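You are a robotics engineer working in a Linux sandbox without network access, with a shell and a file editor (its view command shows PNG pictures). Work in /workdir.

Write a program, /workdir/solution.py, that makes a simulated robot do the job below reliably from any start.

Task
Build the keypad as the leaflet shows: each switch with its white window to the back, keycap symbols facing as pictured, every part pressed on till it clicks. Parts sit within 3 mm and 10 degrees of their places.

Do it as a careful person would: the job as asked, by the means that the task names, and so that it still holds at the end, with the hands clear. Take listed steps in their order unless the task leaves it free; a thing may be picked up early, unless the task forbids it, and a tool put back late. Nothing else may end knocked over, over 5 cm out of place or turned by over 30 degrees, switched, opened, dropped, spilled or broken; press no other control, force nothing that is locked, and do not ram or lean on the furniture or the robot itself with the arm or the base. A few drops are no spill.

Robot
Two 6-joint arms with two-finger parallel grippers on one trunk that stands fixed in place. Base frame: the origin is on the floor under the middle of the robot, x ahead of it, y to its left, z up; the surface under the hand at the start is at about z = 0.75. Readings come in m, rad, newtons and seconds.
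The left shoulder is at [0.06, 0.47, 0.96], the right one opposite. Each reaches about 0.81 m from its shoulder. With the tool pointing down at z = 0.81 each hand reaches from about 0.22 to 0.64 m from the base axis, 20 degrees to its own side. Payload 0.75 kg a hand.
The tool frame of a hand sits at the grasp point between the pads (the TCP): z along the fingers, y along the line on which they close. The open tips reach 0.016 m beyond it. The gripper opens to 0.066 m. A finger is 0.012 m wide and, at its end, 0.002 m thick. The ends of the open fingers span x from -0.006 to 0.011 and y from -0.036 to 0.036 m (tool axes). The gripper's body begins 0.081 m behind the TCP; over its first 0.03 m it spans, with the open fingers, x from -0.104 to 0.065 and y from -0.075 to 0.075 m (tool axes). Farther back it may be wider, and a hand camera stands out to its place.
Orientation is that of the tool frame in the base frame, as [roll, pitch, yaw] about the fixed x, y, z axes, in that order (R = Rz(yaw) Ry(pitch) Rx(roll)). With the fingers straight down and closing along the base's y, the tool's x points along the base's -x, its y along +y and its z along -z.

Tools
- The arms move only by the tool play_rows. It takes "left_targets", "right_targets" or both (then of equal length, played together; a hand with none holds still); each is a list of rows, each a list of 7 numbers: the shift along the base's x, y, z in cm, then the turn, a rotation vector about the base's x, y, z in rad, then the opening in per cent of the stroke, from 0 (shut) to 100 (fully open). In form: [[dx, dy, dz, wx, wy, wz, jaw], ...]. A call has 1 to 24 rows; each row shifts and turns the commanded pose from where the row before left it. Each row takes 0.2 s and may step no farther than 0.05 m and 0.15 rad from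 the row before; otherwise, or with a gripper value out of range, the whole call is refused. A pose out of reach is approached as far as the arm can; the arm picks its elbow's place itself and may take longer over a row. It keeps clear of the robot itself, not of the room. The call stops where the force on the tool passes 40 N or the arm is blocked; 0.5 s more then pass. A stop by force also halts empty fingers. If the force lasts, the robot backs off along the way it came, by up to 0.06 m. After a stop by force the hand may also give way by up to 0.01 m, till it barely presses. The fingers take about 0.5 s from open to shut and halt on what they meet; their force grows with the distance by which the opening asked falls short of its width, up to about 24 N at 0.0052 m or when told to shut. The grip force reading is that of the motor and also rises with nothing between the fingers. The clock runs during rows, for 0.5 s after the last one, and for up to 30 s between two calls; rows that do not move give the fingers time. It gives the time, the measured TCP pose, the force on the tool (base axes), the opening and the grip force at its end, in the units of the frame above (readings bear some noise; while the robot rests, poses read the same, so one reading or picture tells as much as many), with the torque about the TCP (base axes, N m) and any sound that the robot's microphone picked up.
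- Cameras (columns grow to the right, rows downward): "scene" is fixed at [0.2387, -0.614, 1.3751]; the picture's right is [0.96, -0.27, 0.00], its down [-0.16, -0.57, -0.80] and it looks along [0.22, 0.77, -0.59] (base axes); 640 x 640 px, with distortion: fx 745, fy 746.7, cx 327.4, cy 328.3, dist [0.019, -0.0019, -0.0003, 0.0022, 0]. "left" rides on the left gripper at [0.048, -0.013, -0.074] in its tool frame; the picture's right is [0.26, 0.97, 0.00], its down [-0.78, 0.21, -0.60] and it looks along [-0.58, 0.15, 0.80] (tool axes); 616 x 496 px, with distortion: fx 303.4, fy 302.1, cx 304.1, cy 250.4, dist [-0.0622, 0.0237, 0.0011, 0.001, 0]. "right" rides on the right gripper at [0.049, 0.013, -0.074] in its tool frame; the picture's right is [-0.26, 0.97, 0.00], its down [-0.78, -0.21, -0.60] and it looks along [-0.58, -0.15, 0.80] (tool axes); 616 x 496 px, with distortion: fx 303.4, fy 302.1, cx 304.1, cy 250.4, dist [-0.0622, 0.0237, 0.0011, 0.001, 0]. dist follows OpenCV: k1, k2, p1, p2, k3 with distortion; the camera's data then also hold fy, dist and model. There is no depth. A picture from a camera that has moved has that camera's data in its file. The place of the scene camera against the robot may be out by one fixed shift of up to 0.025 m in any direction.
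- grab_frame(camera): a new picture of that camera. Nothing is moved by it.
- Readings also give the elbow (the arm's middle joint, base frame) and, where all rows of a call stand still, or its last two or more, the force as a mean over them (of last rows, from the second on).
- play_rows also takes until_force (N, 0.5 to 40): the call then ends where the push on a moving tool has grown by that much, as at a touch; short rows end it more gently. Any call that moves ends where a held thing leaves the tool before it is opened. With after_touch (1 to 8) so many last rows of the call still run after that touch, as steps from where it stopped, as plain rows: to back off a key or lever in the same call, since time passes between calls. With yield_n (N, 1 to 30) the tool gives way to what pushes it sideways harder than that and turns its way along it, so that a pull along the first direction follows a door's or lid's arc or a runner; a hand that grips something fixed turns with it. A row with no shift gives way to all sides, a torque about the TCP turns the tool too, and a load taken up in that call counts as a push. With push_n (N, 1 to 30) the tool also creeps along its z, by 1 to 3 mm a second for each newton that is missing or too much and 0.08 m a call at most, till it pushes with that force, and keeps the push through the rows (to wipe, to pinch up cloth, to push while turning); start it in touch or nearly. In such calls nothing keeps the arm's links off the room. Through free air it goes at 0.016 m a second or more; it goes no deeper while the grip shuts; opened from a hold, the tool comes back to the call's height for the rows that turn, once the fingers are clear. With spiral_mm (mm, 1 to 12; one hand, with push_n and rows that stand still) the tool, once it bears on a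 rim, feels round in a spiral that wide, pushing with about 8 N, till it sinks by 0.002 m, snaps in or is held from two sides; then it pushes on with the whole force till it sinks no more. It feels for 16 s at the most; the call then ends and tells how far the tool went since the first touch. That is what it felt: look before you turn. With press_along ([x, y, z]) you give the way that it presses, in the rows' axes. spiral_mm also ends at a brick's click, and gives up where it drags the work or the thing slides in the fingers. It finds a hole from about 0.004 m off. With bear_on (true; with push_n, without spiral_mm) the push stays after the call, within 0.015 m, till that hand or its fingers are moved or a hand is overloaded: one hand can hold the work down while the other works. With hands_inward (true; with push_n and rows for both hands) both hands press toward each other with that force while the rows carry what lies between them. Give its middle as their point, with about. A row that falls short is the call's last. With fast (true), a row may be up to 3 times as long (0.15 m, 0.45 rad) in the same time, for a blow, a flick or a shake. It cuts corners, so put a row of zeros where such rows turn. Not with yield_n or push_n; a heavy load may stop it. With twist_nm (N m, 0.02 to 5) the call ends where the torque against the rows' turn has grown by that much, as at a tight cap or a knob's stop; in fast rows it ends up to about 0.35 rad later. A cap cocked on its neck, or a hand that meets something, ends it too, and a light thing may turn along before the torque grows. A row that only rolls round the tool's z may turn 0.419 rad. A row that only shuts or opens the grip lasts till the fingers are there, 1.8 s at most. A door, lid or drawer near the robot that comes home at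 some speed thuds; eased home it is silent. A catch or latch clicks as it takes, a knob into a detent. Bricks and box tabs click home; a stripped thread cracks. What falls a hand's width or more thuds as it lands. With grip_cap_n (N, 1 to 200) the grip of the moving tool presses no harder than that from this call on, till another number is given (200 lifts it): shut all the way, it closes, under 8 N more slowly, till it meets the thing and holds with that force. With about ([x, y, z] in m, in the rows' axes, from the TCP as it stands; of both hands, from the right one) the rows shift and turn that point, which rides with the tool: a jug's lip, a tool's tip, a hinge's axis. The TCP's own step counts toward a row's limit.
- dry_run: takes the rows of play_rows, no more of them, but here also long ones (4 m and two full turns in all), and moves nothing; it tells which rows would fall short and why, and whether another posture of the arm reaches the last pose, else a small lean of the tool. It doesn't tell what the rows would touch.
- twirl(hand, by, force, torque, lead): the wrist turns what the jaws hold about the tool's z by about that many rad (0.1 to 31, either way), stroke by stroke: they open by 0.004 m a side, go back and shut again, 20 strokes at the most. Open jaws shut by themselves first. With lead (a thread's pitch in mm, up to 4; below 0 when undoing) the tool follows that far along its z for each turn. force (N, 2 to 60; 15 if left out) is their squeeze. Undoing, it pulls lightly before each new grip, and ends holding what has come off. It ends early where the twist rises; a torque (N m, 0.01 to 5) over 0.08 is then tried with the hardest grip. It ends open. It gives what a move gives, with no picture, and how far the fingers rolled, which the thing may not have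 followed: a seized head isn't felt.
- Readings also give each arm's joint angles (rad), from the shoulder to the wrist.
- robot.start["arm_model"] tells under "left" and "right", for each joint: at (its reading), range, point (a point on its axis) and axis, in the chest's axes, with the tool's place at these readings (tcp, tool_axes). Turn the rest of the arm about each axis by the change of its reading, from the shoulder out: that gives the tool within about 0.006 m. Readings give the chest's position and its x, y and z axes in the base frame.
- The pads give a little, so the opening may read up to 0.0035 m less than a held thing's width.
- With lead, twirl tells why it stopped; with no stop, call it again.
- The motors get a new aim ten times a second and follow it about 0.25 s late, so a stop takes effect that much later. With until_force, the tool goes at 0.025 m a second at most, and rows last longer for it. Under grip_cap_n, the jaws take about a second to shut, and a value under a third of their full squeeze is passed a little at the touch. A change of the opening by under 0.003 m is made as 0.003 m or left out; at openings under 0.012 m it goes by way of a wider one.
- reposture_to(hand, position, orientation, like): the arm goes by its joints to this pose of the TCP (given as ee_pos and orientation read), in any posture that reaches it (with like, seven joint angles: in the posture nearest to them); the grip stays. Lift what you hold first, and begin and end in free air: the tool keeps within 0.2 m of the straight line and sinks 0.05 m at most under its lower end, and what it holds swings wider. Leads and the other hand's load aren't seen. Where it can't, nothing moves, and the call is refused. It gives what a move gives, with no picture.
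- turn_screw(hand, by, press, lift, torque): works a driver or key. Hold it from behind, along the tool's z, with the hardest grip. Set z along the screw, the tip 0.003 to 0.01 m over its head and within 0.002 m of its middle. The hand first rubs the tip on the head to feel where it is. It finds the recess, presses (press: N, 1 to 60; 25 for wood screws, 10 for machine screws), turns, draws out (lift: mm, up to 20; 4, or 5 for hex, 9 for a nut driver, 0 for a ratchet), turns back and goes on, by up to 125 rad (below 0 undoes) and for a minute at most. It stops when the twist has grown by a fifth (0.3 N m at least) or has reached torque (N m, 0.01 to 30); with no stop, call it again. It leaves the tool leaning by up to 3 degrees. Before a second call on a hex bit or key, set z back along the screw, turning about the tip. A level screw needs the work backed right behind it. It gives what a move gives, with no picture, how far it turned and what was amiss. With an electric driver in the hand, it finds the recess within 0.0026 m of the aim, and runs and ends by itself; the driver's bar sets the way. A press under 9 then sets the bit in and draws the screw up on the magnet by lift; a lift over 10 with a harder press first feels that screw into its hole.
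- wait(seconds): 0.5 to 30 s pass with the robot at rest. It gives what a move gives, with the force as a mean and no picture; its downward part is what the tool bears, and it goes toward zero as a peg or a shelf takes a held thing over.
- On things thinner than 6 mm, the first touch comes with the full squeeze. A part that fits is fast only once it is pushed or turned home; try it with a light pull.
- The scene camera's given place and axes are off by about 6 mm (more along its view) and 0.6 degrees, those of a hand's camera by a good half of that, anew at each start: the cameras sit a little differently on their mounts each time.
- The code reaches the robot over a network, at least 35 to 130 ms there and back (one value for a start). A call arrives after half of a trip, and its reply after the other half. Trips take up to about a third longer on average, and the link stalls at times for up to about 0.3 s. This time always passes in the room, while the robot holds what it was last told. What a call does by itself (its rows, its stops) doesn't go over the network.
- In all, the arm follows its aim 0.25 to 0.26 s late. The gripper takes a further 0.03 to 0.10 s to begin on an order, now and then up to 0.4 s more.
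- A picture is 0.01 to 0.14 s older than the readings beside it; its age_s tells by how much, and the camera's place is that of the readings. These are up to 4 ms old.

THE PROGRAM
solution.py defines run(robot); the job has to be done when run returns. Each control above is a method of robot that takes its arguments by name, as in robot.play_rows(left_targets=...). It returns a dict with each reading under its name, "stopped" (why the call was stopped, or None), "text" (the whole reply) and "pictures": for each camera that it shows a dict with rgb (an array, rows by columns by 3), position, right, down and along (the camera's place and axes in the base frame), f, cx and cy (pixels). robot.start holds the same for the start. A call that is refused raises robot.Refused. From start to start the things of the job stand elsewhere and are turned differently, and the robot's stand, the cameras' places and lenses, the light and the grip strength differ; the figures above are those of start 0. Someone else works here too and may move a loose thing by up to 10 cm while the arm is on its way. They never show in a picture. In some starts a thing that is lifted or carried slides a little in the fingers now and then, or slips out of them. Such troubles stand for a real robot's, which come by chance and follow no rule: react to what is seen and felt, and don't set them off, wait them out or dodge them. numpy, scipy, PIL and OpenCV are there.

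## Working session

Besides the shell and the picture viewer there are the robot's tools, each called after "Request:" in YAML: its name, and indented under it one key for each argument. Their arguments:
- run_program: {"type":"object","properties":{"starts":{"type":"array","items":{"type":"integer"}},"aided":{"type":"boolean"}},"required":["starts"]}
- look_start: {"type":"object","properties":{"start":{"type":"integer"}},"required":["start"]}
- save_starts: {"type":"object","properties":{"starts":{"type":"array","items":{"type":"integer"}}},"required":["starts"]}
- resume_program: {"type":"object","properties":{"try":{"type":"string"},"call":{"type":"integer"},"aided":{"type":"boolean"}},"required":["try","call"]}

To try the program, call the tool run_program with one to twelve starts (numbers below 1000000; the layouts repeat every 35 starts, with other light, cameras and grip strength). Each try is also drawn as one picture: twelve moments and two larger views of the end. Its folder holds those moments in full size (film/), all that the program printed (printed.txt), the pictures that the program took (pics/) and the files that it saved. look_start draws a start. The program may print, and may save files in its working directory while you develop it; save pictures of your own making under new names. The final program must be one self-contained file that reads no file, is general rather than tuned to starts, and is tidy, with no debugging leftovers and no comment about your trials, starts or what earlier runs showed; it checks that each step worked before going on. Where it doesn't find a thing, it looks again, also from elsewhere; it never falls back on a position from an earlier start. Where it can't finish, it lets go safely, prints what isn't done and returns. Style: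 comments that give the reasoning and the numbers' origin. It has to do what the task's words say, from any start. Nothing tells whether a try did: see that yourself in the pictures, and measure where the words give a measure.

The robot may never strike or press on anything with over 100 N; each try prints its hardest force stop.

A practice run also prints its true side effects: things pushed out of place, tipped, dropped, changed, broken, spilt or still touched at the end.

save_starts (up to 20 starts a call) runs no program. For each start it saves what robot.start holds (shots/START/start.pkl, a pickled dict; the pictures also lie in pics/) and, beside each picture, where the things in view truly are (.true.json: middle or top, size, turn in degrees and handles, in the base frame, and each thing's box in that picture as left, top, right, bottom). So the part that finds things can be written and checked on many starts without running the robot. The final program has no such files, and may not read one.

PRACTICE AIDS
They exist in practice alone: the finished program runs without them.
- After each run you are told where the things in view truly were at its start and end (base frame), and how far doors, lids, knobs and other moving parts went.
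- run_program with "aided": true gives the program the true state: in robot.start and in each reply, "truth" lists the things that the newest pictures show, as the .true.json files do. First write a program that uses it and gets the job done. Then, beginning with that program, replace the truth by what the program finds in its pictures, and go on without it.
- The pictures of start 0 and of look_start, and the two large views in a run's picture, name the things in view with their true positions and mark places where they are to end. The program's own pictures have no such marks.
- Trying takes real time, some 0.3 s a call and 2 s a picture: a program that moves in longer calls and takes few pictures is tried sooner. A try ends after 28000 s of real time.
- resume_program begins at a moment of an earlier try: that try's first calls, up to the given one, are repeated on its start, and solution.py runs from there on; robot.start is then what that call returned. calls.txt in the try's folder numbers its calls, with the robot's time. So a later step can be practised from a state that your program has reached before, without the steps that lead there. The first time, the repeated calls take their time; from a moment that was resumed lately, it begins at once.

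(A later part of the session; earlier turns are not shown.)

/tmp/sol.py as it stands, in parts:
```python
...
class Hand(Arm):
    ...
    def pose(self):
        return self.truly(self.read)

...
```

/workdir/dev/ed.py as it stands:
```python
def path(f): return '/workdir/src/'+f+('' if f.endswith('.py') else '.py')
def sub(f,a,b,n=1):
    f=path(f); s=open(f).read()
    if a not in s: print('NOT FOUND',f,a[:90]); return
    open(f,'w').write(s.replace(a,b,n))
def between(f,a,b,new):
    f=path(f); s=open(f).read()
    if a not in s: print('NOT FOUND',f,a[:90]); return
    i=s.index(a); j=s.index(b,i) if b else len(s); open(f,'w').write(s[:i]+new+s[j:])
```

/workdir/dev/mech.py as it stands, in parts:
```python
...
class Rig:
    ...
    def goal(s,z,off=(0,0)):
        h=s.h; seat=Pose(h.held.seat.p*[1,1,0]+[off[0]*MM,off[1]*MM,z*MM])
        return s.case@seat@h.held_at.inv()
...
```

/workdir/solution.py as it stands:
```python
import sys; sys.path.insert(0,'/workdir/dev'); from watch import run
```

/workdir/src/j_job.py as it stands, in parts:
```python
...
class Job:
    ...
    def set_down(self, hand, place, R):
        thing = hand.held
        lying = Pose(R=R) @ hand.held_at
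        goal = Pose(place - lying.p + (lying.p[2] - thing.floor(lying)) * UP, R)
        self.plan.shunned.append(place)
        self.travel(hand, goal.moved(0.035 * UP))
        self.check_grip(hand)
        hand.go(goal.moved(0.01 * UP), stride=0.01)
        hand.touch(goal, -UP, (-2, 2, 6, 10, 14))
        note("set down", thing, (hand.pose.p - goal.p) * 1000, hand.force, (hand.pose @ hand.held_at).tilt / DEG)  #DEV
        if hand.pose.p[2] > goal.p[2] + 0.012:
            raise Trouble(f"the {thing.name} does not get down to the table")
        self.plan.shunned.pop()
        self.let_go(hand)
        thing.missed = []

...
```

Request:
run_program:
  starts: [149,150,151,152,153,154,155,156,157]
  aided: true

```text
start 149: the program ran to its end; ended at 699 s after 448 calls; force stops 0; side effects: none; picture: runs/047_start149/film.png
truly, at the start (base frame, m): keypad case middle [0.509, 0.14, 0.767], turned -90.0 degrees; blue key switch middle [0.589, 0.007, 0.759], turned 91.0 degrees; orange key switch middle [0.577, 0.194, 0.759], turned -173.0 degrees; purple key switch middle [0.616, 0.059, 0.759], turned -38.0 degrees; yellow keycap middle [0.389, 0.106, 0.755], turned 157.0 degrees; green keycap middle [0.609, 0.114, 0.755], turned 125.0 degrees; red keycap middle [0.386, -0.068, 0.76], turned 48.0 degrees; volume knob middle [0.604, -0.073, 0.758], turned 93.0 degrees; switch rack middle [0.499, 0.3, 0.755], turned -90.0 degrees; keycap rack middle [0.451, -0.006, 0.755], turned -83.0 degrees; fuse middle [0.507, -0.203, 0.77], turned -90.0 degrees; fuse cap middle [0.507, -0.255, 0.78], turned -90.0 degrees; preamp valve middle [0.577, -0.203, 0.789], turned -90.0 degrees; leaflet middle [0.752, 0.131, 0.883], turned -87.0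 degrees; pilot lamp lens middle [0.507, -0.307, 0.778], turned -90.0 degrees; preamp valve middle [0.577, -0.255, 0.789], turned -90.0 degrees
truly, at the end (base frame, m): keypad case middle [0.278, 0.085, 0.767], turned -91.0 degrees; yellow keycap middle [0.279, 0.123, 0.784], turned -93.0 degrees; green keycap middle [0.279, 0.104, 0.784], turned -92.0 degrees; red keycap middle [0.278, 0.085, 0.784], turned -91.0 degrees; volume knob middle [0.277, 0.049, 0.782], turned 163.0 degrees; amplifier chassis middle [0.567, -0.54, 0.815], turned -90.0 degrees; pilot lamp lens middle [0.507, -0.307, 0.778], turned -90.0 degrees; switch rack middle [0.499, 0.3, 0.755], turned -90.0 degrees; fuse cap middle [0.507, -0.255, 0.78], turned -90.0 degrees; preamp valve middle [0.577, -0.307, 0.789], turned -90.0 degrees; preamp valve middle [0.577, -0.255, 0.789], turned -90.0 degrees; fuse middle [0.507, -0.203, 0.77], turned -90.0 degrees; valve rack middle [0.577, -0.255, 0.76], turned -90.0 degrees
Setback: the purple switch does not get down to the table
Setback: the knob was not gripped
The keypad is built.

start 150: the program ran to its end; ended at 513 s after 339 calls; force stops 0; side effects: none; picture: runs/047_start150/film.png
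truly, at the start (base frame, m): keypad case middle [0.459, 0.04, 0.767], turned -90.0 degrees; blue key switch middle [0.4, 0.116, 0.759], turned -114.0 degrees; orange key switch middle [0.348, 0.117, 0.759], turned -79.0 degrees; purple key switch middle [0.452, 0.292, 0.759], turned -18.0 degrees; yellow keycap middle [0.562, 0.143, 0.755], turned -61.0 degrees; green keycap middle [0.388, 0.042, 0.755], turned 15.0 degrees; red keycap middle [0.273, -0.01, 0.755], turned 132.0 degrees; volume knob middle [0.549, 0.015, 0.758], turned 11.0 degrees; keycap rack middle [0.449, -0.12, 0.755], turned -90.0 degrees; switch rack middle [0.449, 0.2, 0.755], turned -90.0 degrees; valve rack middle [0.527, -0.355, 0.76], turned -90.0 degrees; power valve middle [0.599, -0.303, 0.8], turned -90.0 degrees; preamp valve middle [0.527, -0.407, 0.789], turned -90.0 degrees
truly, at the end (base frame, m): keypad case middle [0.263, 0.123, 0.767], turned 91.0 degrees; blue key switch middle [0.263, 0.085, 0.773], turned 90.0 degrees; purple key switch middle [0.263, 0.123, 0.773], turned 91.0 degrees; yellow keycap middle [0.263, 0.085, 0.784], turned 90.0 degrees; green keycap middle [0.263, 0.104, 0.784], turned 91.0 degrees; red keycap middle [0.263, 0.123, 0.784], turned 91.0 degrees; volume knob middle [0.263, 0.159, 0.782], turned 104.0 degrees; yellow power lead middle [0.283, 0.497, 0.752]; red patch lead middle [0.385, 0.497, 0.754]; jack plug middle [0.355, 0.589, 0.757], turned 0.0 degrees; power plug middle [0.313, 0.612, 0.755], turned 0.0 degrees; power plug middle [0.253, 0.612, 0.755], turned 0.0 degrees; jack plug middle [0.415, 0.589, 0.757], turned 0.0 degrees; pilot lamp lens middle [0.457, -0.407, 0.778], turned -90.0 degrees; fuse cap middle [0.457, -0.355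, 0.78], turned -90.0 degrees; preamp valve middle [0.527, -0.407, 0.789], turned -90.0 degrees
The keypad is built.

start 151: the program ran to its end; ended at 658 s after 508 calls; force stops 0; side effects: none; picture: runs/047_start151/film.png
truly, at the start (base frame, m): keypad case middle [0.379, 0.077, 0.767], turned -112.0 degrees; blue key switch middle [0.45, 0.281, 0.759], turned -142.0 degrees; orange key switch middle [0.498, 0.168, 0.759], turned -173.0 degrees; purple key switch middle [0.281, 0.081, 0.759], turned -7.0 degrees; yellow keycap middle [0.27, -0.104, 0.755], turned 26.0 degrees; green keycap middle [0.397, 0.293, 0.764], turned 5.0 degrees; red keycap middle [0.348, -0.134, 0.762], turned 40.0 degrees; volume knob middle [0.357, -0.064, 0.767], turned 178.0 degrees; keycap rack middle [0.395, -0.084, 0.755], turned -96.0 degrees; fuse middle [0.407, -0.253, 0.77], turned -90.0 degrees; switch rack middle [0.333, 0.276, 0.755], turned -65.0 degrees; preamp valve middle [0.477, -0.253, 0.789], turned -90.0 degrees; fuse cap middle [0.407, -0.305, 0.78], turned -90.0 degrees; preamp valve middle [0.477, -0.305, 0.789], turned -90.0 degrees; leaflet middle [0.634, 0.097, 0.883], turned -91.0 degrees; power valve middle [0.549, -0.253, 0.8], turned -90.0 degrees
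truly, at the end (base frame, m): keypad case middle [0.374, 0.08, 0.767], turned -113.0 degrees; yellow keycap middle [0.389, 0.115, 0.784], turned -114.0 degrees; green keycap middle [0.381, 0.098, 0.784], turned -114.0 degrees; red keycap middle [0.374, 0.08, 0.784], turned -113.0 degrees; volume knob middle [0.36, 0.047, 0.782], turned 114.0 degrees; pilot lamp lens middle [0.407, -0.357, 0.778], turned -90.0 degrees; amplifier chassis middle [0.467, -0.59, 0.815], turned -90.0 degrees; preamp valve middle [0.477, -0.357, 0.789], turned -90.0 degrees; fuse cap middle [0.407, -0.305, 0.78], turned -90.0 degrees; switch rack middle [0.333, 0.278, 0.755], turned -67.0 degrees; preamp valve middle [0.477, -0.305, 0.789], turned -90.0 degrees; power valve middle [0.549, -0.357, 0.8], turned -90.0 degrees; fuse middle [0.407, -0.253, 0.77], turned -90.0 degrees; valve rack middle [0.477, -0.305, 0.76], turned -90.0 degrees; rectifier valve middle [0.549, -0.305, 0.804], turned -90.0 degrees; preamp valve middle [0.477, -0.253, 0.789], turned -90.0 degrees
Setback: the yellow cap is no longer there
Setback: the knob slipped out
While recovering: stopped in row 1 (left hand): the held thing left the tool; the commanded pose is now the measured one
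The keypad is built.

start 152: the program ran to its end; ended at 674 s after 460 calls; force stops 0; side effects: none; picture: runs/047_start152/film.png
truly, at the start (base frame, m): keypad case middle [0.412, 0.095, 0.767], turned 126.0 degrees; blue key switch middle [0.485, 0.338, 0.759], turned -172.0 degrees; orange key switch middle [0.392, -0.014, 0.759], turned -151.0 degrees; purple key switch middle [0.609, 0.058, 0.759], turned -116.0 degrees; yellow keycap middle [0.327, -0.074, 0.755], turned -91.0 degrees; green keycap middle [0.506, 0.158, 0.755], turned 162.0 degrees; red keycap middle [0.485, -0.146, 0.755], turned 159.0 degrees; volume knob middle [0.588, 0.158, 0.758], turned -150.0 degrees; switch rack middle [0.499, 0.25, 0.755], turned -90.0 degrees; keycap rack middle [0.499, -0.07, 0.755], turned -90.0 degrees; fuse middle [0.507, -0.253, 0.77], turned -90.0 degrees; fuse cap middle [0.507, -0.305, 0.78], turned -90.0 degrees; preamp valve middle [0.577, -0.253, 0.789], turned -90.0 degrees; pilot lamp lens middle [0.507, -0.357, 0.778], turned -90.0 degrees; preamp valve middle [0.577, -0.305, 0.789], turned -90.0 degrees; valve rack middle [0.577, -0.305, 0.76], turned -90.0 degrees
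truly, at the end (base frame, m): keypad case middle [0.339, 0.21, 0.767], turned -133.0 degrees; yellow keycap middle [0.365, 0.238, 0.784], turned -133.0 degrees; green keycap middle [0.352, 0.224, 0.784], turned -133.0 degrees; red keycap middle [0.339, 0.21, 0.784], turned -133.0 degrees; volume knob middle [0.315, 0.183, 0.782], turned -97.0 degrees; yellow power lead middle [0.333, 0.547, 0.752]; red patch lead middle [0.435, 0.547, 0.754]; pilot lamp lens middle [0.507, -0.357, 0.778], turned -90.0 degrees; amplifier chassis middle [0.567, -0.59, 0.815], turned -90.0 degrees; fuse cap middle [0.507, -0.305, 0.78], turned -90.0 degrees; preamp valve middle [0.577, -0.357, 0.789], turned -90.0 degrees; fuse middle [0.507, -0.253, 0.77], turned -90.0 degrees; pedalboard middle [0.57, 0.72, 0.797], turned -90.0 degrees; preamp valve middle [0.577, -0.305, 0.789], turned -90.0 degrees; switch rack middle [0.499, 0.25, 0.755], turned -90.0 degrees; valve rack middle [0.577, -0.305, 0.76], turned -90.0 degrees
Setback: the blue switch is no longer there
Setback: the blue switch has slid up between the fingers
The keypad is built.

start 153: the program ran to its end; ended at 712 s after 489 calls; force stops 0; side effects: none; picture: runs/047_start153/film.png
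truly, at the start (base frame, m): keypad case middle [0.341, 0.094, 0.767], turned 175.0 degrees; blue key switch middle [0.483, -0.021, 0.759], turned -136.0 degrees; orange key switch middle [0.556, 0.152, 0.759], turned 138.0 degrees; purple key switch middle [0.446, 0.002, 0.759], turned 153.0 degrees; yellow keycap middle [0.361, -0.18, 0.755], turned 163.0 degrees; green keycap middle [0.354, -0.08, 0.755], turned 3.0 degrees; red keycap middle [0.548, -0.07, 0.755], turned 14.0 degrees; volume knob middle [0.28, -0.071, 0.758], turned 41.0 degrees; switch rack middle [0.449, 0.2, 0.755], turned -90.0 degrees; keycap rack middle [0.449, -0.12, 0.755], turned -90.0 degrees; leaflet middle [0.697, 0.055, 0.883], turned -93.0 degrees; preamp valve middle [0.527, -0.303, 0.789], turned -90.0 degrees; red patch lead middle [0.385, 0.497, 0.754]; yellow power lead middle [0.283, 0.497, 0.752]
truly, at the end (base frame, m): keypad case middle [0.341, 0.095, 0.767], turned 174.0 degrees; purple key switch middle [0.341, 0.095, 0.773], turned 174.0 degrees; yellow keycap middle [0.379, 0.091, 0.784], turned 174.0 degrees; green keycap middle [0.36, 0.093, 0.784], turned 174.0 degrees; red keycap middle [0.341, 0.095, 0.784], turned 174.0 degrees; volume knob middle [0.305, 0.099, 0.782], turned -8.0 degrees; pilot lamp lens middle [0.457, -0.407, 0.778], turned -90.0 degrees; fuse cap middle [0.457, -0.355, 0.78], turned -90.0 degrees; preamp valve middle [0.527, -0.407, 0.789], turned -90.0 degrees; amplifier chassis middle [0.517, -0.64, 0.815], turned -90.0 degrees; preamp valve middle [0.527, -0.355, 0.789], turned -90.0 degrees; fuse middle [0.457, -0.303, 0.77], turned -90.0 degrees; valve rack middle [0.527, -0.355, 0.76], turned -90.0 degrees; preamp valve middle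 [0.527, -0.303, 0.789], turned -90.0 degrees; power valve middle [0.599, -0.407, 0.8], turned -90.0 degrees; rectifier valve middle [0.599, -0.355, 0.804], turned -90.0 degrees
Setback: the orange switch has turned in the fingers
Setback: the orange switch has turned in the fingers
The keypad is built.

start 154: the program ran to its end; ended at 448 s after 330 calls; force stops 0; side effects: none; picture: runs/047_start154/film.png
truly, at the start (base frame, m): keypad case middle [0.386, 0.155, 0.767], turned 127.0 degrees; blue key switch middle [0.3, 0.222, 0.759], turned -85.0 degrees; orange key switch middle [0.504, 0.05, 0.759], turned 14.0 degrees; purple key switch middle [0.477, 0.192, 0.759], turned -73.0 degrees; yellow keycap middle [0.369, 0.061, 0.755], turned -60.0 degrees; green keycap middle [0.476, 0.13, 0.755], turned -56.0 degrees; red keycap middle [0.49, 0.004, 0.764], turned -56.0 degrees; volume knob middle [0.321, -0.006, 0.758], turned 3.0 degrees; switch rack middle [0.449, 0.3, 0.755], turned -90.0 degrees; leaflet middle [0.68, 0.174, 0.883], turned -89.0 degrees; fuse middle [0.457, -0.203, 0.77], turned -90.0 degrees; red patch lead middle [0.385, 0.597, 0.754]; keycap rack middle [0.487, -0.043, 0.755], turned -94.0 degrees; fuse cap middle [0.457, -0.255, 0.78], turned -90.0 degrees; preamp valve middle [0.527, -0.203, 0.789], turned -90.0 degrees; yellow power lead middle [0.283, 0.597, 0.752]
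truly, at the end (base frame, m): keypad case middle [0.279, 0.102, 0.767], turned 92.0 degrees; purple key switch middle [0.279, 0.102, 0.773], turned 91.0 degrees; yellow keycap middle [0.281, 0.064, 0.784], turned 92.0 degrees; green keycap middle [0.28, 0.083, 0.784], turned 93.0 degrees; red keycap middle [0.279, 0.102, 0.784], turned 92.0 degrees; volume knob middle [0.278, 0.138, 0.782], turned -24.0 degrees; yellow power lead middle [0.283, 0.597, 0.752]; amplifier chassis middle [0.517, -0.54, 0.815], turned -90.0 degrees; pilot lamp lens middle [0.457, -0.307, 0.778], turned -90.0 degrees; switch rack middle [0.449, 0.3, 0.755], turned -90.0 degrees; preamp valve middle [0.527, -0.307, 0.789], turned -90.0 degrees; fuse cap middle [0.457, -0.255, 0.78], turned -90.0 degrees; pedalboard middle [0.52, 0.77, 0.797], turned -90.0 degrees; fuse middle [0.457, -0.203, 0.77], turned -90.0 degrees; valve rack middle [0.527, -0.255, 0.76], turned -90.0 degrees; preamp valve middle [0.527, -0.203, 0.789], turned -90.0 degrees
The keypad is built.

start 155: the program ran to its end; ended at 488 s after 430 calls; force stops 0; side effects: none; picture: runs/047_start155/film.png
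truly, at the start (base frame, m): keypad case middle [0.544, 0.14, 0.767], turned 156.0 degrees; blue key switch middle [0.423, 0.143, 0.759], turned -171.0 degrees; orange key switch middle [0.377, 0.198, 0.759], turned 4.0 degrees; purple key switch middle [0.516, 0.394, 0.759], turned -151.0 degrees; yellow keycap middle [0.384, 0.025, 0.755], turned -153.0 degrees; green keycap middle [0.317, -0.011, 0.755], turned -36.0 degrees; red keycap middle [0.293, -0.081, 0.755], turned -74.0 degrees; volume knob middle [0.581, 0.268, 0.767], turned -88.0 degrees; keycap rack middle [0.499, -0.07, 0.755], turned -90.0 degrees; fuse middle [0.507, -0.253, 0.77], turned -90.0 degrees; switch rack middle [0.531, 0.28, 0.755], turned -93.0 degrees; fuse cap middle [0.507, -0.305, 0.78], turned -90.0 degrees; preamp valve middle [0.577, -0.253, 0.789], turned -90.0 degrees; preamp valve middle [0.577, -0.305, 0.789], turned -90.0 degrees; pilot lamp lens middle [0.507, -0.357, 0.778], turned -90.0 degrees; power valve middle [0.649, -0.253, 0.8], turned -90.0 degrees
truly, at the end (base frame, m): keypad case middle [0.328, 0.111, 0.767], turned 107.0 degrees; purple key switch middle [0.328, 0.111, 0.773], turned 107.0 degrees; yellow keycap middle [0.339, 0.074, 0.784], turned 107.0 degrees; green keycap middle [0.333, 0.092, 0.784], turned 108.0 degrees; red keycap middle [0.328, 0.111, 0.784], turned 107.0 degrees; volume knob middle [0.317, 0.145, 0.782], turned -60.0 degrees; yellow power lead middle [0.333, 0.547, 0.752]; red patch lead middle [0.435, 0.547, 0.754]; jack plug middle [0.405, 0.639, 0.757], turned 0.0 degrees; jack plug middle [0.465, 0.639, 0.757], turned 0.0 degrees; pilot lamp lens middle [0.507, -0.357, 0.778], turned -90.0 degrees; amplifier chassis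 middle [0.567, -0.59, 0.815], turned -90.0 degrees; fuse cap middle [0.507, -0.305, 0.78], turned -90.0 degrees; preamp valve middle [0.577, -0.357, 0.789], turned -90.0 degrees; pedalboard middle [0.57, 0.72, 0.797], turned -90.0 degrees; fuse middle [0.507, -0.253, 0.77], turned -90.0 degrees
The keypad is built.

start 156: the program ran to its end; ended at 573 s after 411 calls; force stops 0; side effects: none; picture: runs/047_start156/film.png
truly, at the start (base frame, m): keypad case middle [0.459, 0.14, 0.767], turned -90.0 degrees; blue key switch middle [0.524, 0.063, 0.759], turned 76.0 degrees; orange key switch middle [0.295, 0.028, 0.759], turned 25.0 degrees; purple key switch middle [0.542, 0.363, 0.759], turned -170.0 degrees; yellow keycap middle [0.353, 0.064, 0.755], turned -125.0 degrees; green keycap middle [0.293, 0.204, 0.755], turned -118.0 degrees; red keycap middle [0.381, 0.206, 0.755], turned 52.0 degrees; volume knob middle [0.327, 0.134, 0.758], turned 12.0 degrees; switch rack middle [0.449, 0.3, 0.755], turned -90.0 degrees; keycap rack middle [0.449, -0.02, 0.755], turned -90.0 degrees; red patch lead middle [0.385, 0.597, 0.754]; leaflet middle [0.713, 0.15, 0.883], turned -104.0 degrees; yellow power lead middle [0.283, 0.597, 0.752]; preamp valve middle [0.527, -0.203, 0.789], turned -90.0 degrees; jack plug middle [0.415, 0.689, 0.757], turned 0.0 degrees; jack plug middle [0.355, 0.689, 0.757], turned 0.0 degrees
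truly, at the end (base frame, m): keypad case middle [0.45, 0.143, 0.767], turned -88.0 degrees; blue key switch middle [0.448, 0.181, 0.773], turned -88.0 degrees; orange key switch middle [0.449, 0.162, 0.773], turned -88.0 degrees; purple key switch middle [0.45, 0.143, 0.773], turned -88.0 degrees; yellow keycap middle [0.448, 0.181, 0.784], turned -88.0 degrees; green keycap middle [0.449, 0.162, 0.784], turned -88.0 degrees; red keycap middle [0.45, 0.143, 0.784], turned -88.0 degrees; volume knob middle [0.451, 0.107, 0.782], turned -10.0 degrees; yellow power lead middle [0.283, 0.597, 0.752]; red patch lead middle [0.385, 0.597, 0.754]; amplifier chassis middle [0.517, -0.54, 0.815], turned -90.0 degrees; jack plug middle [0.355, 0.689, 0.757], turned 0.0 degrees; pilot lamp lens middle [0.457, -0.307, 0.778], turned -90.0 degrees; jack plug middle [0.415, 0.689, 0.757], turned 0.0 degrees; power plug middle [0.313, 0.712, 0.755], turned 0.0 degrees; power plug middle [0.253, 0.712, 0.755], turned 0.0 degrees
Setback: stopped in row 2 (left hand): the held thing left the tool; the commanded pose is now the measured one
Setback: stopped in row 2 (left hand): the held thing left the tool; the commanded pose is now the measured one
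The keypad is built.

start 157: the program ran to its end; ended at 698 s after 475 calls; force stops 0; side effects: none; picture: runs/047_start157/film.png
truly, at the start (base frame, m): keypad case middle [0.368, -0.029, 0.767], turned -43.0 degrees; blue key switch middle [0.277, 0.085, 0.759], turned 98.0 degrees; orange key switch middle [0.351, 0.197, 0.759], turned -114.0 degrees; purple key switch middle [0.496, 0.265, 0.759], turned 9.0 degrees; yellow keycap middle [0.549, -0.183, 0.755], turned -92.0 degrees; green keycap middle [0.561, -0.037, 0.755], turned 4.0 degrees; red keycap middle [0.562, -0.11, 0.755], turned 175.0 degrees; volume knob middle [0.416, -0.195, 0.767], turned 128.0 degrees; switch rack middle [0.449, 0.15, 0.755], turned -90.0 degrees; keycap rack middle [0.397, -0.179, 0.755], turned -101.0 degrees; fuse middle [0.457, -0.353, 0.77], turned -90.0 degrees; preamp valve middle [0.527, -0.353, 0.789], turned -90.0 degrees; fuse cap middle [0.457, -0.405, 0.78], turned -90.0 degrees; power valve middle [0.599, -0.353, 0.8], turned -90.0 degrees; pilot lamp lens middle [0.457, -0.457, 0.778], turned -90.0 degrees; valve rack middle [0.527, -0.405, 0.76], turned -90.0 degrees
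truly, at the end (base frame, m): keypad case middle [0.365, -0.032, 0.767], turned -44.0 degrees; blue key switch middle [0.338, -0.006, 0.773], turned -44.0 degrees; orange key switch middle [0.352, -0.019, 0.773], turned -44.0 degrees; purple key switch middle [0.365, -0.032, 0.773], turned -44.0 degrees; yellow keycap middle [0.338, -0.006, 0.784], turned -44.0 degrees; green keycap middle [0.352, -0.019, 0.784], turned -43.0 degrees; red keycap middle [0.365, -0.032, 0.784], turned -44.0 degrees; volume knob middle [0.391, -0.057, 0.782], turned -131.0 degrees; yellow power lead middle [0.283, 0.447, 0.752]; red patch lead middle [0.385, 0.447, 0.754]; pilot lamp lens middle [0.457, -0.457, 0.778], turned -90.0 degrees; fuse cap middle [0.457, -0.405, 0.78], turned -90.0 degrees; preamp valve middle [0.527, -0.457, 0.789], turned -90.0 degrees; fuse middle [0.457, -0.353, 0.77], turned -90.0 degrees; pedalboard middle [0.52, 0.62, 0.797], turned -90.0 degrees; preamp valve middle [0.527, -0.405, 0.789], turned -90.0 degrees
Setback: the orange switch is no longer there
The keypad is built.
```

```bash
cd /workdir; grep -h "set down" runs/047_start149/out.txt | cut -c1-100; cd dev; python - <<'E'
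from ed import *
sub('j_job','''        if hand.pose.p[2] > goal.p[2] + 0.012:
''','''        # The height of a slanting tool is known less well.
        if hand.pose.p[2] > goal.p[2] + 0.012 * (1 + abs(R[2, 0])):
''')
E
cd ..; python dev/build.py; cp solution.py dev/good2.py; grep -n "DEV\|note(\|hasattr\|trial\|start [0-9]" solution.py | head; grep -c snap runs/047_*/trace.txt; grep -h "SEATED" runs/047_*/out.txt | sed -E 's/.*SEATED //' | awk '{print}' | sort | awk -F'TRUE' '{print $2}' | sed -E 's/\[ */[/' | python -c "
import sys,re,numpy as np
a=np.array([[float(x) for x in re.findall(r'-?[\d.]+',l)] for l in sys.stdin if l.strip()])
print(len(a),'max xy',np.abs(a[:,:2]).max(),'z',sorted(set(a[:,2])),'tilt',a[:,4].max())"
```

```text
91s v14 set down case [ 0.3 -0.5  1.7] [ 0.9 -1.6  2.5] 0.47
120s v18 set down blue switch [ 1.1 -2.1 11.4] [-11.5  10.1  25.9] 2.05
216s v30 set down orange switch [ 0.7 -0.1  2.4] [-0.6  2.   8.8] 0.98
284s v42 set down purple switch [ 4.5 -2.8 14.4] [-13.8  11.5  28.8] 2.4
294s v43 set down purple switch [ 1.5 -0.2  8.4] [-7.8  5.7 14.2] 5.39
428s v64 set down green cap [ 2.2 -1.4  8.3] [ 1.1 -0.8  2.8] 0.44
500s v75 set down red cap [0.6 0.4 0.6] [-4.5 -9.9  6. ] 13.54
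638s v92 set down knob [ 2.3 -0.2  5. ] [ -7.6 -13.6   5.9] 87.91
/workdir/solution.py 2110 lines; long: []
used once: ['__call__', '__matmul__']
1146:            self.note(plan)
1156:    def note(self, plan):
1618:        self.plan.table.note(Table.plan(view))
runs/047_start149/trace.txt:7
runs/047_start150/trace.txt:7
runs/047_start151/trace.txt:7
runs/047_start152/trace.txt:7
runs/047_start153/trace.txt:7
runs/047_start154/trace.txt:7
runs/047_start155/trace.txt:7
runs/047_start156/trace.txt:7
runs/047_start157/trace.txt:7
63 max xy 1.0 z [np.float64(1.0), np.float64(10.0), np.float64(12.0)] tilt 0.0
```

Request:
run_program:
  starts: [158,159,160,161,162,163,164,165,166,167]

```text
start 158: the program ran to its end; ended at 619 s after 524 calls; force stops 0; side effects: none; picture: runs/048_start158/film.png
truly, at the start (base frame, m): keypad case middle [0.464, 0.01, 0.767], turned 15.0 degrees; blue key switch middle [0.562, 0.053, 0.759], turned 12.0 degrees; orange key switch middle [0.303, 0.097, 0.759], turned -133.0 degrees; purple key switch middle [0.347, 0.178, 0.759], turned 79.0 degrees; yellow keycap middle [0.371, -0.154, 0.755], turned -58.0 degrees; green keycap middle [0.621, -0.17, 0.755], turned 31.0 degrees; red keycap middle [0.391, 0.086, 0.755], turned 26.0 degrees; volume knob middle [0.395, 0.131, 0.762], turned -162.0 degrees; keycap rack middle [0.499, -0.17, 0.755], turned -90.0 degrees; fuse middle [0.507, -0.353, 0.77], turned -90.0 degrees; switch rack middle [0.473, 0.142, 0.755], turned -90.0 degrees; fuse cap middle [0.507, -0.405, 0.78], turned -90.0 degrees; preamp valve middle [0.577, -0.353, 0.789], turned -90.0 degrees; preamp valve middle [0.577, -0.405, 0.789], turned -90.0 degrees; yellow power lead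 middle [0.333, 0.447, 0.752]; pilot lamp lens middle [0.507, -0.457, 0.778], turned -90.0 degrees
truly, at the end (base frame, m): keypad case middle [0.454, 0.27, 0.767], turned -179.0 degrees; purple key switch middle [0.454, 0.27, 0.773], turned -179.0 degrees; yellow keycap middle [0.492, 0.271, 0.784], turned -178.0 degrees; green keycap middle [0.473, 0.271, 0.784], turned -179.0 degrees; red keycap middle [0.454, 0.27, 0.784], turned -178.0 degrees; volume knob middle [0.418, 0.269, 0.782], turned 18.0 degrees; yellow power lead middle [0.333, 0.447, 0.752]; power plug middle [0.303, 0.562, 0.755], turned 0.0 degrees; power plug middle [0.363, 0.562, 0.755], turned 0.0 degrees; jack plug middle [0.405, 0.539, 0.757], turned 0.0 degrees; red patch lead middle [0.435, 0.447, 0.754]; jack plug middle [0.465, 0.539, 0.757], turned 0.0 degrees; pilot lamp lens middle [0.507, -0.457, 0.778], turned -90.0 degrees; fuse cap middle [0.507, -0.405, 0.78], turned -90.0 degrees; fuse middle [0.507, -0.353, 0.77], turned -90.0 degrees; pedalboard middle [0.57, 0.62, 0.797], turned -90.0 degrees
The keypad is built.

start 159: the program ran to its end; ended at 635 s after 510 calls; force stops 0; side effects: none; picture: runs/048_start159/film.png
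truly, at the start (base frame, m): keypad case middle [0.433, 0.052, 0.767], turned 14.0 degrees; blue key switch middle [0.33, 0.067, 0.759], turned 49.0 degrees; orange key switch middle [0.527, 0.143, 0.759], turned -29.0 degrees; purple key switch middle [0.382, 0.166, 0.759], turned -29.0 degrees; yellow keycap middle [0.294, 0.024, 0.755], turned -90.0 degrees; green keycap middle [0.296, -0.125, 0.755], turned -11.0 degrees; red keycap middle [0.532, -0.099, 0.755], turned -114.0 degrees; volume knob middle [0.518, -0.043, 0.758], turned 52.0 degrees; switch rack middle [0.399, 0.25, 0.755], turned -90.0 degrees; keycap rack middle [0.399, -0.07, 0.755], turned -90.0 degrees; fuse middle [0.407, -0.253, 0.77], turned -90.0 degrees; preamp valve middle [0.477, -0.253, 0.789], turned -90.0 degrees; preamp valve middle [0.477, -0.305, 0.789], turned -90.0 degrees; pilot lamp lens middle [0.407, -0.357, 0.778], turned -90.0 degrees; leaflet middle [0.671, 0.096, 0.883], turned -91.0 degrees; power valve middle [0.549, -0.253, 0.8], turned -90.0 degrees
truly, at the end (base frame, m): keypad case middle [0.283, 0.134, 0.767], turned 15.0 degrees; yellow keycap middle [0.246, 0.125, 0.784], turned 15.0 degrees; green keycap middle [0.265, 0.129, 0.784], turned 15.0 degrees; red keycap middle [0.283, 0.134, 0.784], turned 15.0 degrees; volume knob middle [0.318, 0.143, 0.782], turned -1.0 degrees; red patch lead middle [0.335, 0.547, 0.754]; pilot lamp lens middle [0.407, -0.357, 0.778], turned -90.0 degrees; amplifier chassis middle [0.467, -0.59, 0.815], turned -90.0 degrees; preamp valve middle [0.477, -0.357, 0.789], turned -90.0 degrees; fuse cap middle [0.407, -0.305, 0.78], turned -90.0 degrees; preamp valve middle [0.477, -0.305, 0.789], turned -90.0 degrees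; pedalboard middle [0.47, 0.72, 0.797], turned -90.0 degrees; power valve middle [0.549, -0.357, 0.8], turned -90.0 degrees; fuse middle [0.407, -0.253, 0.77], turned -90.0 degrees; valve rack middle [0.477, -0.305, 0.76], turned -90.0 degrees; preamp valve middle [0.477, -0.253, 0.789], turned -90.0 degrees
Setback: stopped in row 8 (right hand): the held thing left the tool; the commanded pose is now the measured one
The keypad is built.

start 160: the program ran to its end; ended at 525 s after 370 calls; force stops 0; side effects: none; picture: runs/048_start160/film.png
truly, at the start (base frame, m): keypad case middle [0.499, -0.175, 0.767], turned -8.0 degrees; blue key switch middle [0.495, 0.041, 0.759], turned 76.0 degrees; orange key switch middle [0.367, 0.331, 0.759], turned 138.0 degrees; purple key switch middle [0.406, 0.059, 0.759], turned 172.0 degrees; yellow keycap middle [0.487, -0.059, 0.764], turned 130.0 degrees; green keycap middle [0.363, 0.065, 0.755], turned 39.0 degrees; red keycap middle [0.435, 0.112, 0.755], turned 151.0 degrees; volume knob middle [0.201, 0.064, 0.758], turned 49.0 degrees; keycap rack middle [0.421, -0.058, 0.755], turned -87.0 degrees; fuse middle [0.407, -0.253, 0.77], turned -90.0 degrees; preamp valve middle [0.477, -0.253, 0.789], turned -90.0 degrees; switch rack middle [0.399, 0.25, 0.755], turned -90.0 degrees; fuse cap middle [0.407, -0.305, 0.78], turned -90.0 degrees; preamp valve middle [0.477, -0.305, 0.789], turned -90.0 degrees; power valve middle [0.549, -0.253, 0.8], turned -90.0 degrees; pilot lamp lens middle [0.407, -0.357, 0.778], turned -90.0 degrees
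truly, at the end (base frame, m): keypad case middle [0.281, 0.049, 0.767], turned 78.0 degrees; blue key switch middle [0.273, 0.012, 0.773], turned 78.0 degrees; orange key switch middle [0.277, 0.03, 0.773], turned 77.0 degrees; purple key switch middle [0.281, 0.049, 0.773], turned 78.0 degrees; yellow keycap middle [0.273, 0.012, 0.784], turned 77.0 degrees; green keycap middle [0.277, 0.03, 0.784], turned 78.0 degrees; red keycap middle [0.281, 0.049, 0.784], turned 77.0 degrees; volume knob middle [0.289, 0.084, 0.782], turned 109.0 degrees; amplifier chassis middle [0.467, -0.59, 0.815], turned -90.0 degrees; pilot lamp lens middle [0.407, -0.357, 0.778], turned -90.0 degrees; preamp valve middle [0.477, -0.357, 0.789], turned -90.0 degrees; fuse cap middle [0.407, -0.305, 0.78], turned -90.0 degrees; pedalboard middle [0.47, 0.72, 0.797], turned -90.0 degrees; preamp valve middle [0.477, -0.305, 0.789], turned -90.0 degrees; power valve middle [0.549, -0.357, 0.8], turned -90.0 degrees; fuse middle [0.407, -0.253, 0.77], turned -90.0 degrees
The keypad is built.

start 161: the program ran to its end; ended at 734 s after 599 calls; force stops 0; side effects: none; picture: runs/048_start161/film.png
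truly, at the start (base frame, m): keypad case middle [0.405, 0.078, 0.767], turned 128.0 degrees; blue key switch middle [0.411, 0.195, 0.758], turned 167.0 degrees; orange key switch middle [0.505, 0.088, 0.759], turned 53.0 degrees; purple key switch middle [0.469, 0.18, 0.759], turned 30.0 degrees; yellow keycap middle [0.441, -0.074, 0.764], turned 114.0 degrees; green keycap middle [0.596, 0.097, 0.755], turned -177.0 degrees; red keycap middle [0.539, -0.059, 0.764], turned -170.0 degrees; volume knob middle [0.31, -0.008, 0.758], turned -13.0 degrees; keycap rack middle [0.499, -0.059, 0.755], turned -90.0 degrees; fuse middle [0.507, -0.253, 0.77], turned -90.0 degrees; switch rack middle [0.443, 0.276, 0.755], turned -91.0 degrees; fuse cap middle [0.507, -0.305, 0.78], turned -90.0 degrees; preamp valve middle [0.577, -0.253, 0.789], turned -90.0 degrees; pilot lamp lens middle [0.507, -0.357, 0.778], turned -90.0 degrees; preamp valve middle [0.577, -0.305, 0.789], turned -90.0 degrees; valve rack middle [0.577, -0.305, 0.76], turned -90.0 degrees
truly, at the end (base frame, m): keypad case middle [0.484, 0.362, 0.767], turned 178.0 degrees; purple key switch middle [0.483, 0.362, 0.773], turned 177.0 degrees; yellow keycap middle [0.522, 0.361, 0.784], turned 178.0 degrees; green keycap middle [0.503, 0.362, 0.784], turned 178.0 degrees; red keycap middle [0.483, 0.362, 0.784], turned 178.0 degrees; volume knob middle [0.448, 0.364, 0.782], turned 44.0 degrees; yellow power lead middle [0.333, 0.547, 0.752]; red patch lead middle [0.435, 0.547, 0.754]; pilot lamp lens middle [0.507, -0.357, 0.778], turned -90.0 degrees; amplifier chassis middle [0.567, -0.59, 0.815], turned -90.0 degrees; fuse cap middle [0.507, -0.305, 0.78], turned -90.0 degrees; switch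 rack middle [0.443, 0.276, 0.755], turned -91.0 degrees; pedalboard middle [0.57, 0.72, 0.797], turned -90.0 degrees; fuse middle [0.507, -0.253, 0.77], turned -90.0 degrees; preamp valve middle [0.577, -0.305, 0.789], turned -90.0 degrees; valve rack middle [0.577, -0.305, 0.76], turned -90.0 degrees
Setback: the orange switch does not go in
Setback: the green cap is no longer there
Setback: stopped in row 14 (left hand): the held thing left the tool; the commanded pose is now the measured one
The keypad is built.

start 162: the program ran to its end; ended at 569 s after 385 calls; force stops 0; side effects: none; picture: runs/048_start162/film.png
truly, at the start (base frame, m): keypad case middle [0.402, 0.034, 0.767], turned 120.0 degrees; blue key switch middle [0.299, -0.04, 0.759], turned 148.0 degrees; orange key switch middle [0.435, 0.309, 0.759], turned 83.0 degrees; purple key switch middle [0.497, 0.03, 0.759], turned -77.0 degrees; yellow keycap middle [0.376, -0.162, 0.761], turned -145.0 degrees; green keycap middle [0.562, 0.081, 0.755], turned 66.0 degrees; red keycap middle [0.559, -0.142, 0.755], turned 8.0 degrees; volume knob middle [0.466, 0.193, 0.767], turned -146.0 degrees; keycap rack middle [0.45, -0.126, 0.755], turned -91.0 degrees; switch rack middle [0.436, 0.179, 0.755], turned -94.0 degrees; preamp valve middle [0.527, -0.303, 0.789], turned -90.0 degrees; fuse cap middle [0.457, -0.355, 0.78], turned -90.0 degrees; preamp valve middle [0.527, -0.355, 0.789], turned -90.0 degrees; power valve middle [0.599, -0.303, 0.8], turned -90.0 degrees; pilot lamp lens middle [0.457, -0.407, 0.778], turned -90.0 degrees; valve rack middle [0.527, -0.355, 0.76], turned -90.0 degrees
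truly, at the end (base frame, m): keypad case middle [0.258, 0.086, 0.767], turned 88.0 degrees; purple key switch middle [0.258, 0.086, 0.773], turned 88.0 degrees; yellow keycap middle [0.257, 0.048, 0.784], turned 88.0 degrees; green keycap middle [0.257, 0.067, 0.784], turned 88.0 degrees; red keycap middle [0.258, 0.086, 0.784], turned 88.0 degrees; volume knob middle [0.259, 0.122, 0.782], turned 146.0 degrees; yellow power lead middle [0.283, 0.497, 0.752]; red patch lead middle [0.385, 0.497, 0.754]; jack plug middle [0.355, 0.589, 0.757], turned 0.0 degrees; jack plug middle [0.415, 0.589, 0.757], turned 0.0 degrees; pilot lamp lens middle [0.457, -0.407, 0.778], turned -90.0 degrees; fuse cap middle [0.457, -0.355, 0.78], turned -90.0 degrees; preamp valve middle [0.527, -0.407, 0.789], turned -90.0 degrees; pedalboard middle [0.52, 0.67, 0.797], turned -90.0 degrees; amplifier chassis middle [0.517, -0.64, 0.815], turned -90.0 degrees; preamp valve middle [0.527, -0.355, 0.789], turned -90.0 degrees
The keypad is built.

start 163: the program ran to its end; ended at 516 s after 349 calls; force stops 0; side effects: none; picture: runs/048_start163/film.png
truly, at the start (base frame, m): keypad case middle [0.439, 0.067, 0.767], turned 149.0 degrees; blue key switch middle [0.293, 0.303, 0.759], turned -11.0 degrees; orange key switch middle [0.492, 0.164, 0.759], turned -137.0 degrees; purple key switch middle [0.445, 0.338, 0.759], turned -66.0 degrees; yellow keycap middle [0.403, 0.229, 0.764], turned -99.0 degrees; green keycap middle [0.263, 0.266, 0.755], turned 164.0 degrees; red keycap middle [0.317, 0.073, 0.755], turned -141.0 degrees; volume knob middle [0.284, 0.163, 0.758], turned -63.0 degrees; keycap rack middle [0.399, -0.07, 0.755],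 turned -90.0 degrees; switch rack middle [0.399, 0.25, 0.755], turned -90.0 degrees; fuse middle [0.407, -0.253, 0.77], turned -90.0 degrees; preamp valve middle [0.477, -0.253, 0.789], turned -90.0 degrees; fuse cap middle [0.407, -0.305, 0.78], turned -90.0 degrees; power valve middle [0.549, -0.253, 0.8], turned -90.0 degrees; leaflet middle [0.633, 0.05, 0.883], turned -89.0 degrees; valve rack middle [0.477, -0.305, 0.76], turned -90.0 degrees
truly, at the end (base frame, m): keypad case middle [0.265, 0.034, 0.767], turned 93.0 degrees; purple key switch middle [0.265, 0.034, 0.773], turned 93.0 degrees; yellow keycap middle [0.267, -0.004, 0.784], turned 92.0 degrees; green keycap middle [0.266, 0.015, 0.784], turned 93.0 degrees; red keycap middle [0.265, 0.034, 0.784], turned 93.0 degrees; volume knob middle [0.263, 0.07, 0.782], turned -101.0 degrees; pilot lamp lens middle [0.407, -0.357, 0.778], turned -90.0 degrees; amplifier chassis middle [0.467, -0.59, 0.815], turned -90.0 degrees; preamp valve middle [0.477, -0.357, 0.789], turned -90.0 degrees; fuse cap middle [0.407, -0.305, 0.78], turned -90.0 degrees; preamp valve middle [0.477, -0.305, 0.789], turned -90.0 degrees; pedalboard middle [0.47, 0.72, 0.797], turned -90.0 degrees; power valve middle [0.549, -0.357, 0.8], turned -90.0 degrees; fuse middle [0.407, -0.253, 0.77], turned -90.0 degrees; valve rack middle [0.477, -0.305, 0.76], turned -90.0 degrees; switch rack middle [0.399, 0.25, 0.755], turned -90.0 degrees
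The keypad is built.

start 164: the program ran to its end; ended at 620 s after 420 calls; force stops 0; side effects: none; picture: runs/048_start164/film.png
truly, at the start (base frame, m): keypad case middle [0.483, -0.071, 0.767], turned 80.0 degrees; blue key switch middle [0.54, -0.204, 0.759], turned 59.0 degrees; orange key switch middle [0.514, 0.033, 0.759], turned -38.0 degrees; purple key switch middle [0.323, -0.043, 0.759], turned -65.0 degrees; yellow keycap middle [0.346, 0.005, 0.755], turned 127.0 degrees; green keycap middle [0.491, -0.221, 0.764], turned 103.0 degrees; red keycap middle [0.402, 0.12, 0.764], turned 118.0 degrees; volume knob middle [0.38, -0.076, 0.758], turned -91.0 degrees; keycap rack middle [0.429, -0.241, 0.755], turned -85.0 degrees; switch rack middle [0.448, 0.128, 0.755], turned -107.0 degrees; yellow power lead middle [0.283, 0.397, 0.752]; red patch lead middle [0.385, 0.397, 0.754]; preamp valve middle [0.527, -0.403, 0.789], turned -90.0 degrees; fuse cap middle [0.457, -0.455, 0.78], turned -90.0 degrees; jack plug middle [0.355, 0.489, 0.757], turned 0.0 degrees; power valve middle [0.599, -0.403, 0.8], turned -90.0 degrees
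truly, at the end (base frame, m): keypad case middle [0.274, -0.147, 0.767], turned 151.0 degrees; blue key switch middle [0.308, -0.166, 0.773], turned 151.0 degrees; orange key switch middle [0.291, -0.156, 0.773], turned 151.0 degrees; yellow keycap middle [0.308, -0.166, 0.784], turned 151.0 degrees; green keycap middle [0.291, -0.156, 0.784], turned 152.0 degrees; red keycap middle [0.274, -0.147, 0.784], turned 151.0 degrees; volume knob middle [0.243, -0.13, 0.782], turned 177.0 degrees; pilot lamp lens middle [0.457, -0.507, 0.778], turned -90.0 degrees; fuse cap middle [0.457, -0.455, 0.78], turned -90.0 degrees; yellow power lead middle [0.283, 0.397, 0.752]; red patch lead middle [0.385, 0.397, 0.754]; fuse middle [0.457, -0.403, 0.77], turned -90.0 degrees; preamp valve middle [0.527, -0.507, 0.789], turned -90.0 degrees; pedalboard middle [0.52, 0.57, 0.797], turned -90.0 degrees; preamp valve middle [0.527, -0.455, 0.789], turned -90.0 degrees; preamp valve middle [0.527, -0.403, 0.789], turned -90.0 degrees
Setback: the orange switch is no longer there
Setback: stopped in row 9 (right hand): the held thing left the tool; the commanded pose is now the measured one
The keypad is built.

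start 165: the program ran to its end; ended at 516 s after 356 calls; force stops 0; side effects: none; picture: runs/048_start165/film.png
truly, at the start (base frame, m): keypad case middle [0.459, -0.06, 0.767], turned -90.0 degrees; blue key switch middle [0.356, -0.101, 0.759], turned 9.0 degrees; orange key switch middle [0.428, 0.224, 0.759], turned -112.0 degrees; purple key switch middle [0.523, -0.024, 0.759], turned 132.0 degrees; yellow keycap middle [0.541, -0.095, 0.755], turned 78.0 degrees; green keycap middle [0.269, -0.294, 0.755], turned -17.0 degrees; red keycap middle [0.551, -0.274, 0.755], turned 83.0 degrees; volume knob middle [0.308, 0.003, 0.758], turned -175.0 degrees; switch rack middle [0.449, 0.1, 0.755], turned -90.0 degrees; keycap rack middle [0.449, -0.22, 0.755], turned -90.0 degrees; yellow power lead middle [0.283, 0.397, 0.752]
truly, at the end (base frame, m): keypad case middle [0.27, -0.137, 0.767], turned 140.0 degrees; blue key switch middle [0.299, -0.161, 0.773], turned 140.0 degrees; orange key switch middle [0.284, -0.149, 0.773], turned 140.0 degrees; purple key switch middle [0.27, -0.137, 0.773], turned 140.0 degrees; red keycap middle [0.27, -0.137, 0.784], turned 141.0 degrees; power plug middle [0.313, 0.512, 0.755], turned 0.0 degrees; jack plug middle [0.355, 0.489, 0.757], turned 0.0 degrees; power plug middle [0.253, 0.512, 0.755], turned 0.0 degrees; pilot lamp lens middle [0.457, -0.507, 0.778], turned -90.0 degrees; fuse cap middle [0.457, -0.455, 0.78], turned -90.0 degrees; jack plug middle [0.415, 0.489, 0.757], turned 0.0 degrees; yellow power lead middle [0.283, 0.397, 0.752]; red patch lead middle [0.385, 0.397, 0.754]; fuse middle [0.457, -0.403, 0.77], turned -90.0 degrees; pedalboard middle [0.52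, 0.57, 0.797], turned -90.0 degrees; preamp valve middle [0.527, -0.507, 0.789], turned -90.0 degrees
The keypad is built.

start 166: the program ran to its end; ended at 634 s after 421 calls; force stops 0; side effects: none; picture: runs/048_start166/film.png
truly, at the start (base frame, m): keypad case middle [0.468, 0.079, 0.767], turned 28.0 degrees; blue key switch middle [0.327, 0.179, 0.759], turned -160.0 degrees; orange key switch middle [0.569, 0.34, 0.759], turned -103.0 degrees; purple key switch middle [0.364, 0.138, 0.759], turned 142.0 degrees; yellow keycap middle [0.59, 0.1, 0.755], turned -98.0 degrees; green keycap middle [0.598, -0.086, 0.755], turned 72.0 degrees; red keycap middle [0.288, -0.013, 0.755], turned 96.0 degrees; volume knob middle [0.35, -0.001, 0.758], turned 95.0 degrees; keycap rack middle [0.499, -0.07, 0.755], turned -90.0 degrees; fuse middle [0.507, -0.253, 0.77], turned -90.0 degrees; fuse cap middle [0.507, -0.305, 0.78], turned -90.0 degrees; preamp valve middle [0.577, -0.253, 0.789], turned -90.0 degrees; switch rack middle [0.499, 0.25, 0.755], turned -90.0 degrees; preamp valve middle [0.577, -0.305, 0.789], turned -90.0 degrees; pilot lamp lens middle [0.507, -0.357, 0.778], turned -90.0 degrees; valve rack middle [0.577, -0.305, 0.76], turned -90.0 degrees
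truly, at the end (base frame, m): keypad case middle [0.488, 0.392, 0.767], turned 5.0 degrees; yellow keycap middle [0.45, 0.389, 0.784], turned 5.0 degrees; green keycap middle [0.469, 0.391, 0.784], turned 6.0 degrees; red keycap middle [0.488, 0.392, 0.784], turned 6.0 degrees; volume knob middle [0.523, 0.396, 0.782], turned 153.0 degrees; yellow power lead middle [0.333, 0.547, 0.752]; red patch lead middle [0.435, 0.547, 0.754]; pilot lamp lens middle [0.507, -0.357, 0.778], turned -90.0 degrees; amplifier chassis middle [0.567, -0.59, 0.815], turned -90.0 degrees; fuse cap middle [0.507, -0.305, 0.78], turned -90.0 degrees; preamp valve middle [0.577, -0.357, 0.789], turned -90.0 degrees; fuse middle [0.507, -0.253, 0.77], turned -90.0 degrees; preamp valve middle [0.577, -0.305, 0.789], turned -90.0 degrees; pedalboard middle [0.57, 0.72, 0.797], turned -90.0 degrees; switch rack middle [0.499, 0.25, 0.755], turned -90.0 degrees; valve rack middle [0.577, -0.305, 0.76], turned -90.0 degrees
Setback: stopped in row 24 (left hand): the held thing left the tool; the commanded pose is now the measured one
Setback: the red cap is no longer there
The keypad is built.

start 167: the program ran to its end; ended at 2062 s after 1096 calls; force stops 0; side effects: none; picture: runs/048_start167/film.png
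truly, at the start (base frame, m): keypad case middle [0.507, -0.224, 0.767], turned 9.0 degrees; blue key switch middle [0.365, -0.038, 0.759], turned 13.0 degrees; orange key switch middle [0.322, 0.145, 0.759], turned 85.0 degrees; purple key switch middle [0.471, 0.113, 0.759], turned -34.0 degrees; yellow keycap middle [0.639, -0.121, 0.755], turned 158.0 degrees; green keycap middle [0.449, 0.049, 0.755], turned 48.0 degrees; red keycap middle [0.412, 0.103, 0.755], turned 38.0 degrees; volume knob middle [0.447, -0.027, 0.758], turned -44.0 degrees; preamp valve middle [0.527, -0.303, 0.789], turned -90.0 degrees; fuse cap middle [0.457, -0.355, 0.78], turned -90.0 degrees; fuse middle [0.457, -0.303, 0.77], turned -90.0 degrees; preamp valve middle [0.527, -0.355, 0.789], turned -90.0 degrees; switch rack middle [0.449, 0.2, 0.755], turned -90.0 degrees; pilot lamp lens middle [0.457, -0.407, 0.778], turned -90.0 degrees; power valve middle [0.599, -0.303, 0.8], turned -90.0 degrees; preamp valve middle [0.527, -0.407, 0.789], turned -90.0 degrees
truly, at the end (base frame, m): keypad case middle [0.505, -0.224, 0.767], turned 9.0 degrees; blue key switch middle [0.467, -0.23, 0.773], turned 8.0 degrees; purple key switch middle [0.505, -0.224, 0.773], turned 9.0 degrees; yellow keycap middle [0.467, -0.23, 0.784], turned 9.0 degrees; green keycap middle [0.486, -0.227, 0.784], turned 8.0 degrees; volume knob middle [0.447, -0.027, 0.758], turned -44.0 degrees; yellow power lead middle [0.283, 0.497, 0.752]; red patch lead middle [0.385, 0.497, 0.754]; pilot lamp lens middle [0.457, -0.407, 0.778], turned -90.0 degrees; fuse cap middle [0.457, -0.355, 0.78], turned -90.0 degrees; preamp valve middle [0.527, -0.407, 0.789], turned -90.0 degrees; amplifier chassis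 middle [0.517, -0.64, 0.815], turned -90.0 degrees; pedalboard middle [0.52, 0.67, 0.797], turned -90.0 degrees; preamp valve middle [0.527, -0.355, 0.789], turned -90.0 degrees; fuse middle [0.457, -0.303, 0.77], turned -90.0 degrees; valve rack middle [0.527, -0.355, 0.76], turned -90.0 degrees
Setback: the orange switch is no longer there
Setback: the fingers do not get to the red cap
Setback: stopped in row 6 (right hand): the held thing left the tool; the commanded pose is now the measured one
Setback: the red cap is not to be seen
Setback: the red cap is not to be seen
Setback: the red cap is not to be seen
Setback: the red cap is not to be seen
Setback: the red cap is not to be seen
Setback: the red cap is not to be seen
Setback: the red cap is not to be seen
Setback: the red cap is not to be seen
Setback: the red cap is not to be seen
Setback: the red cap is not to be seen
Not done: red cap, knob
```

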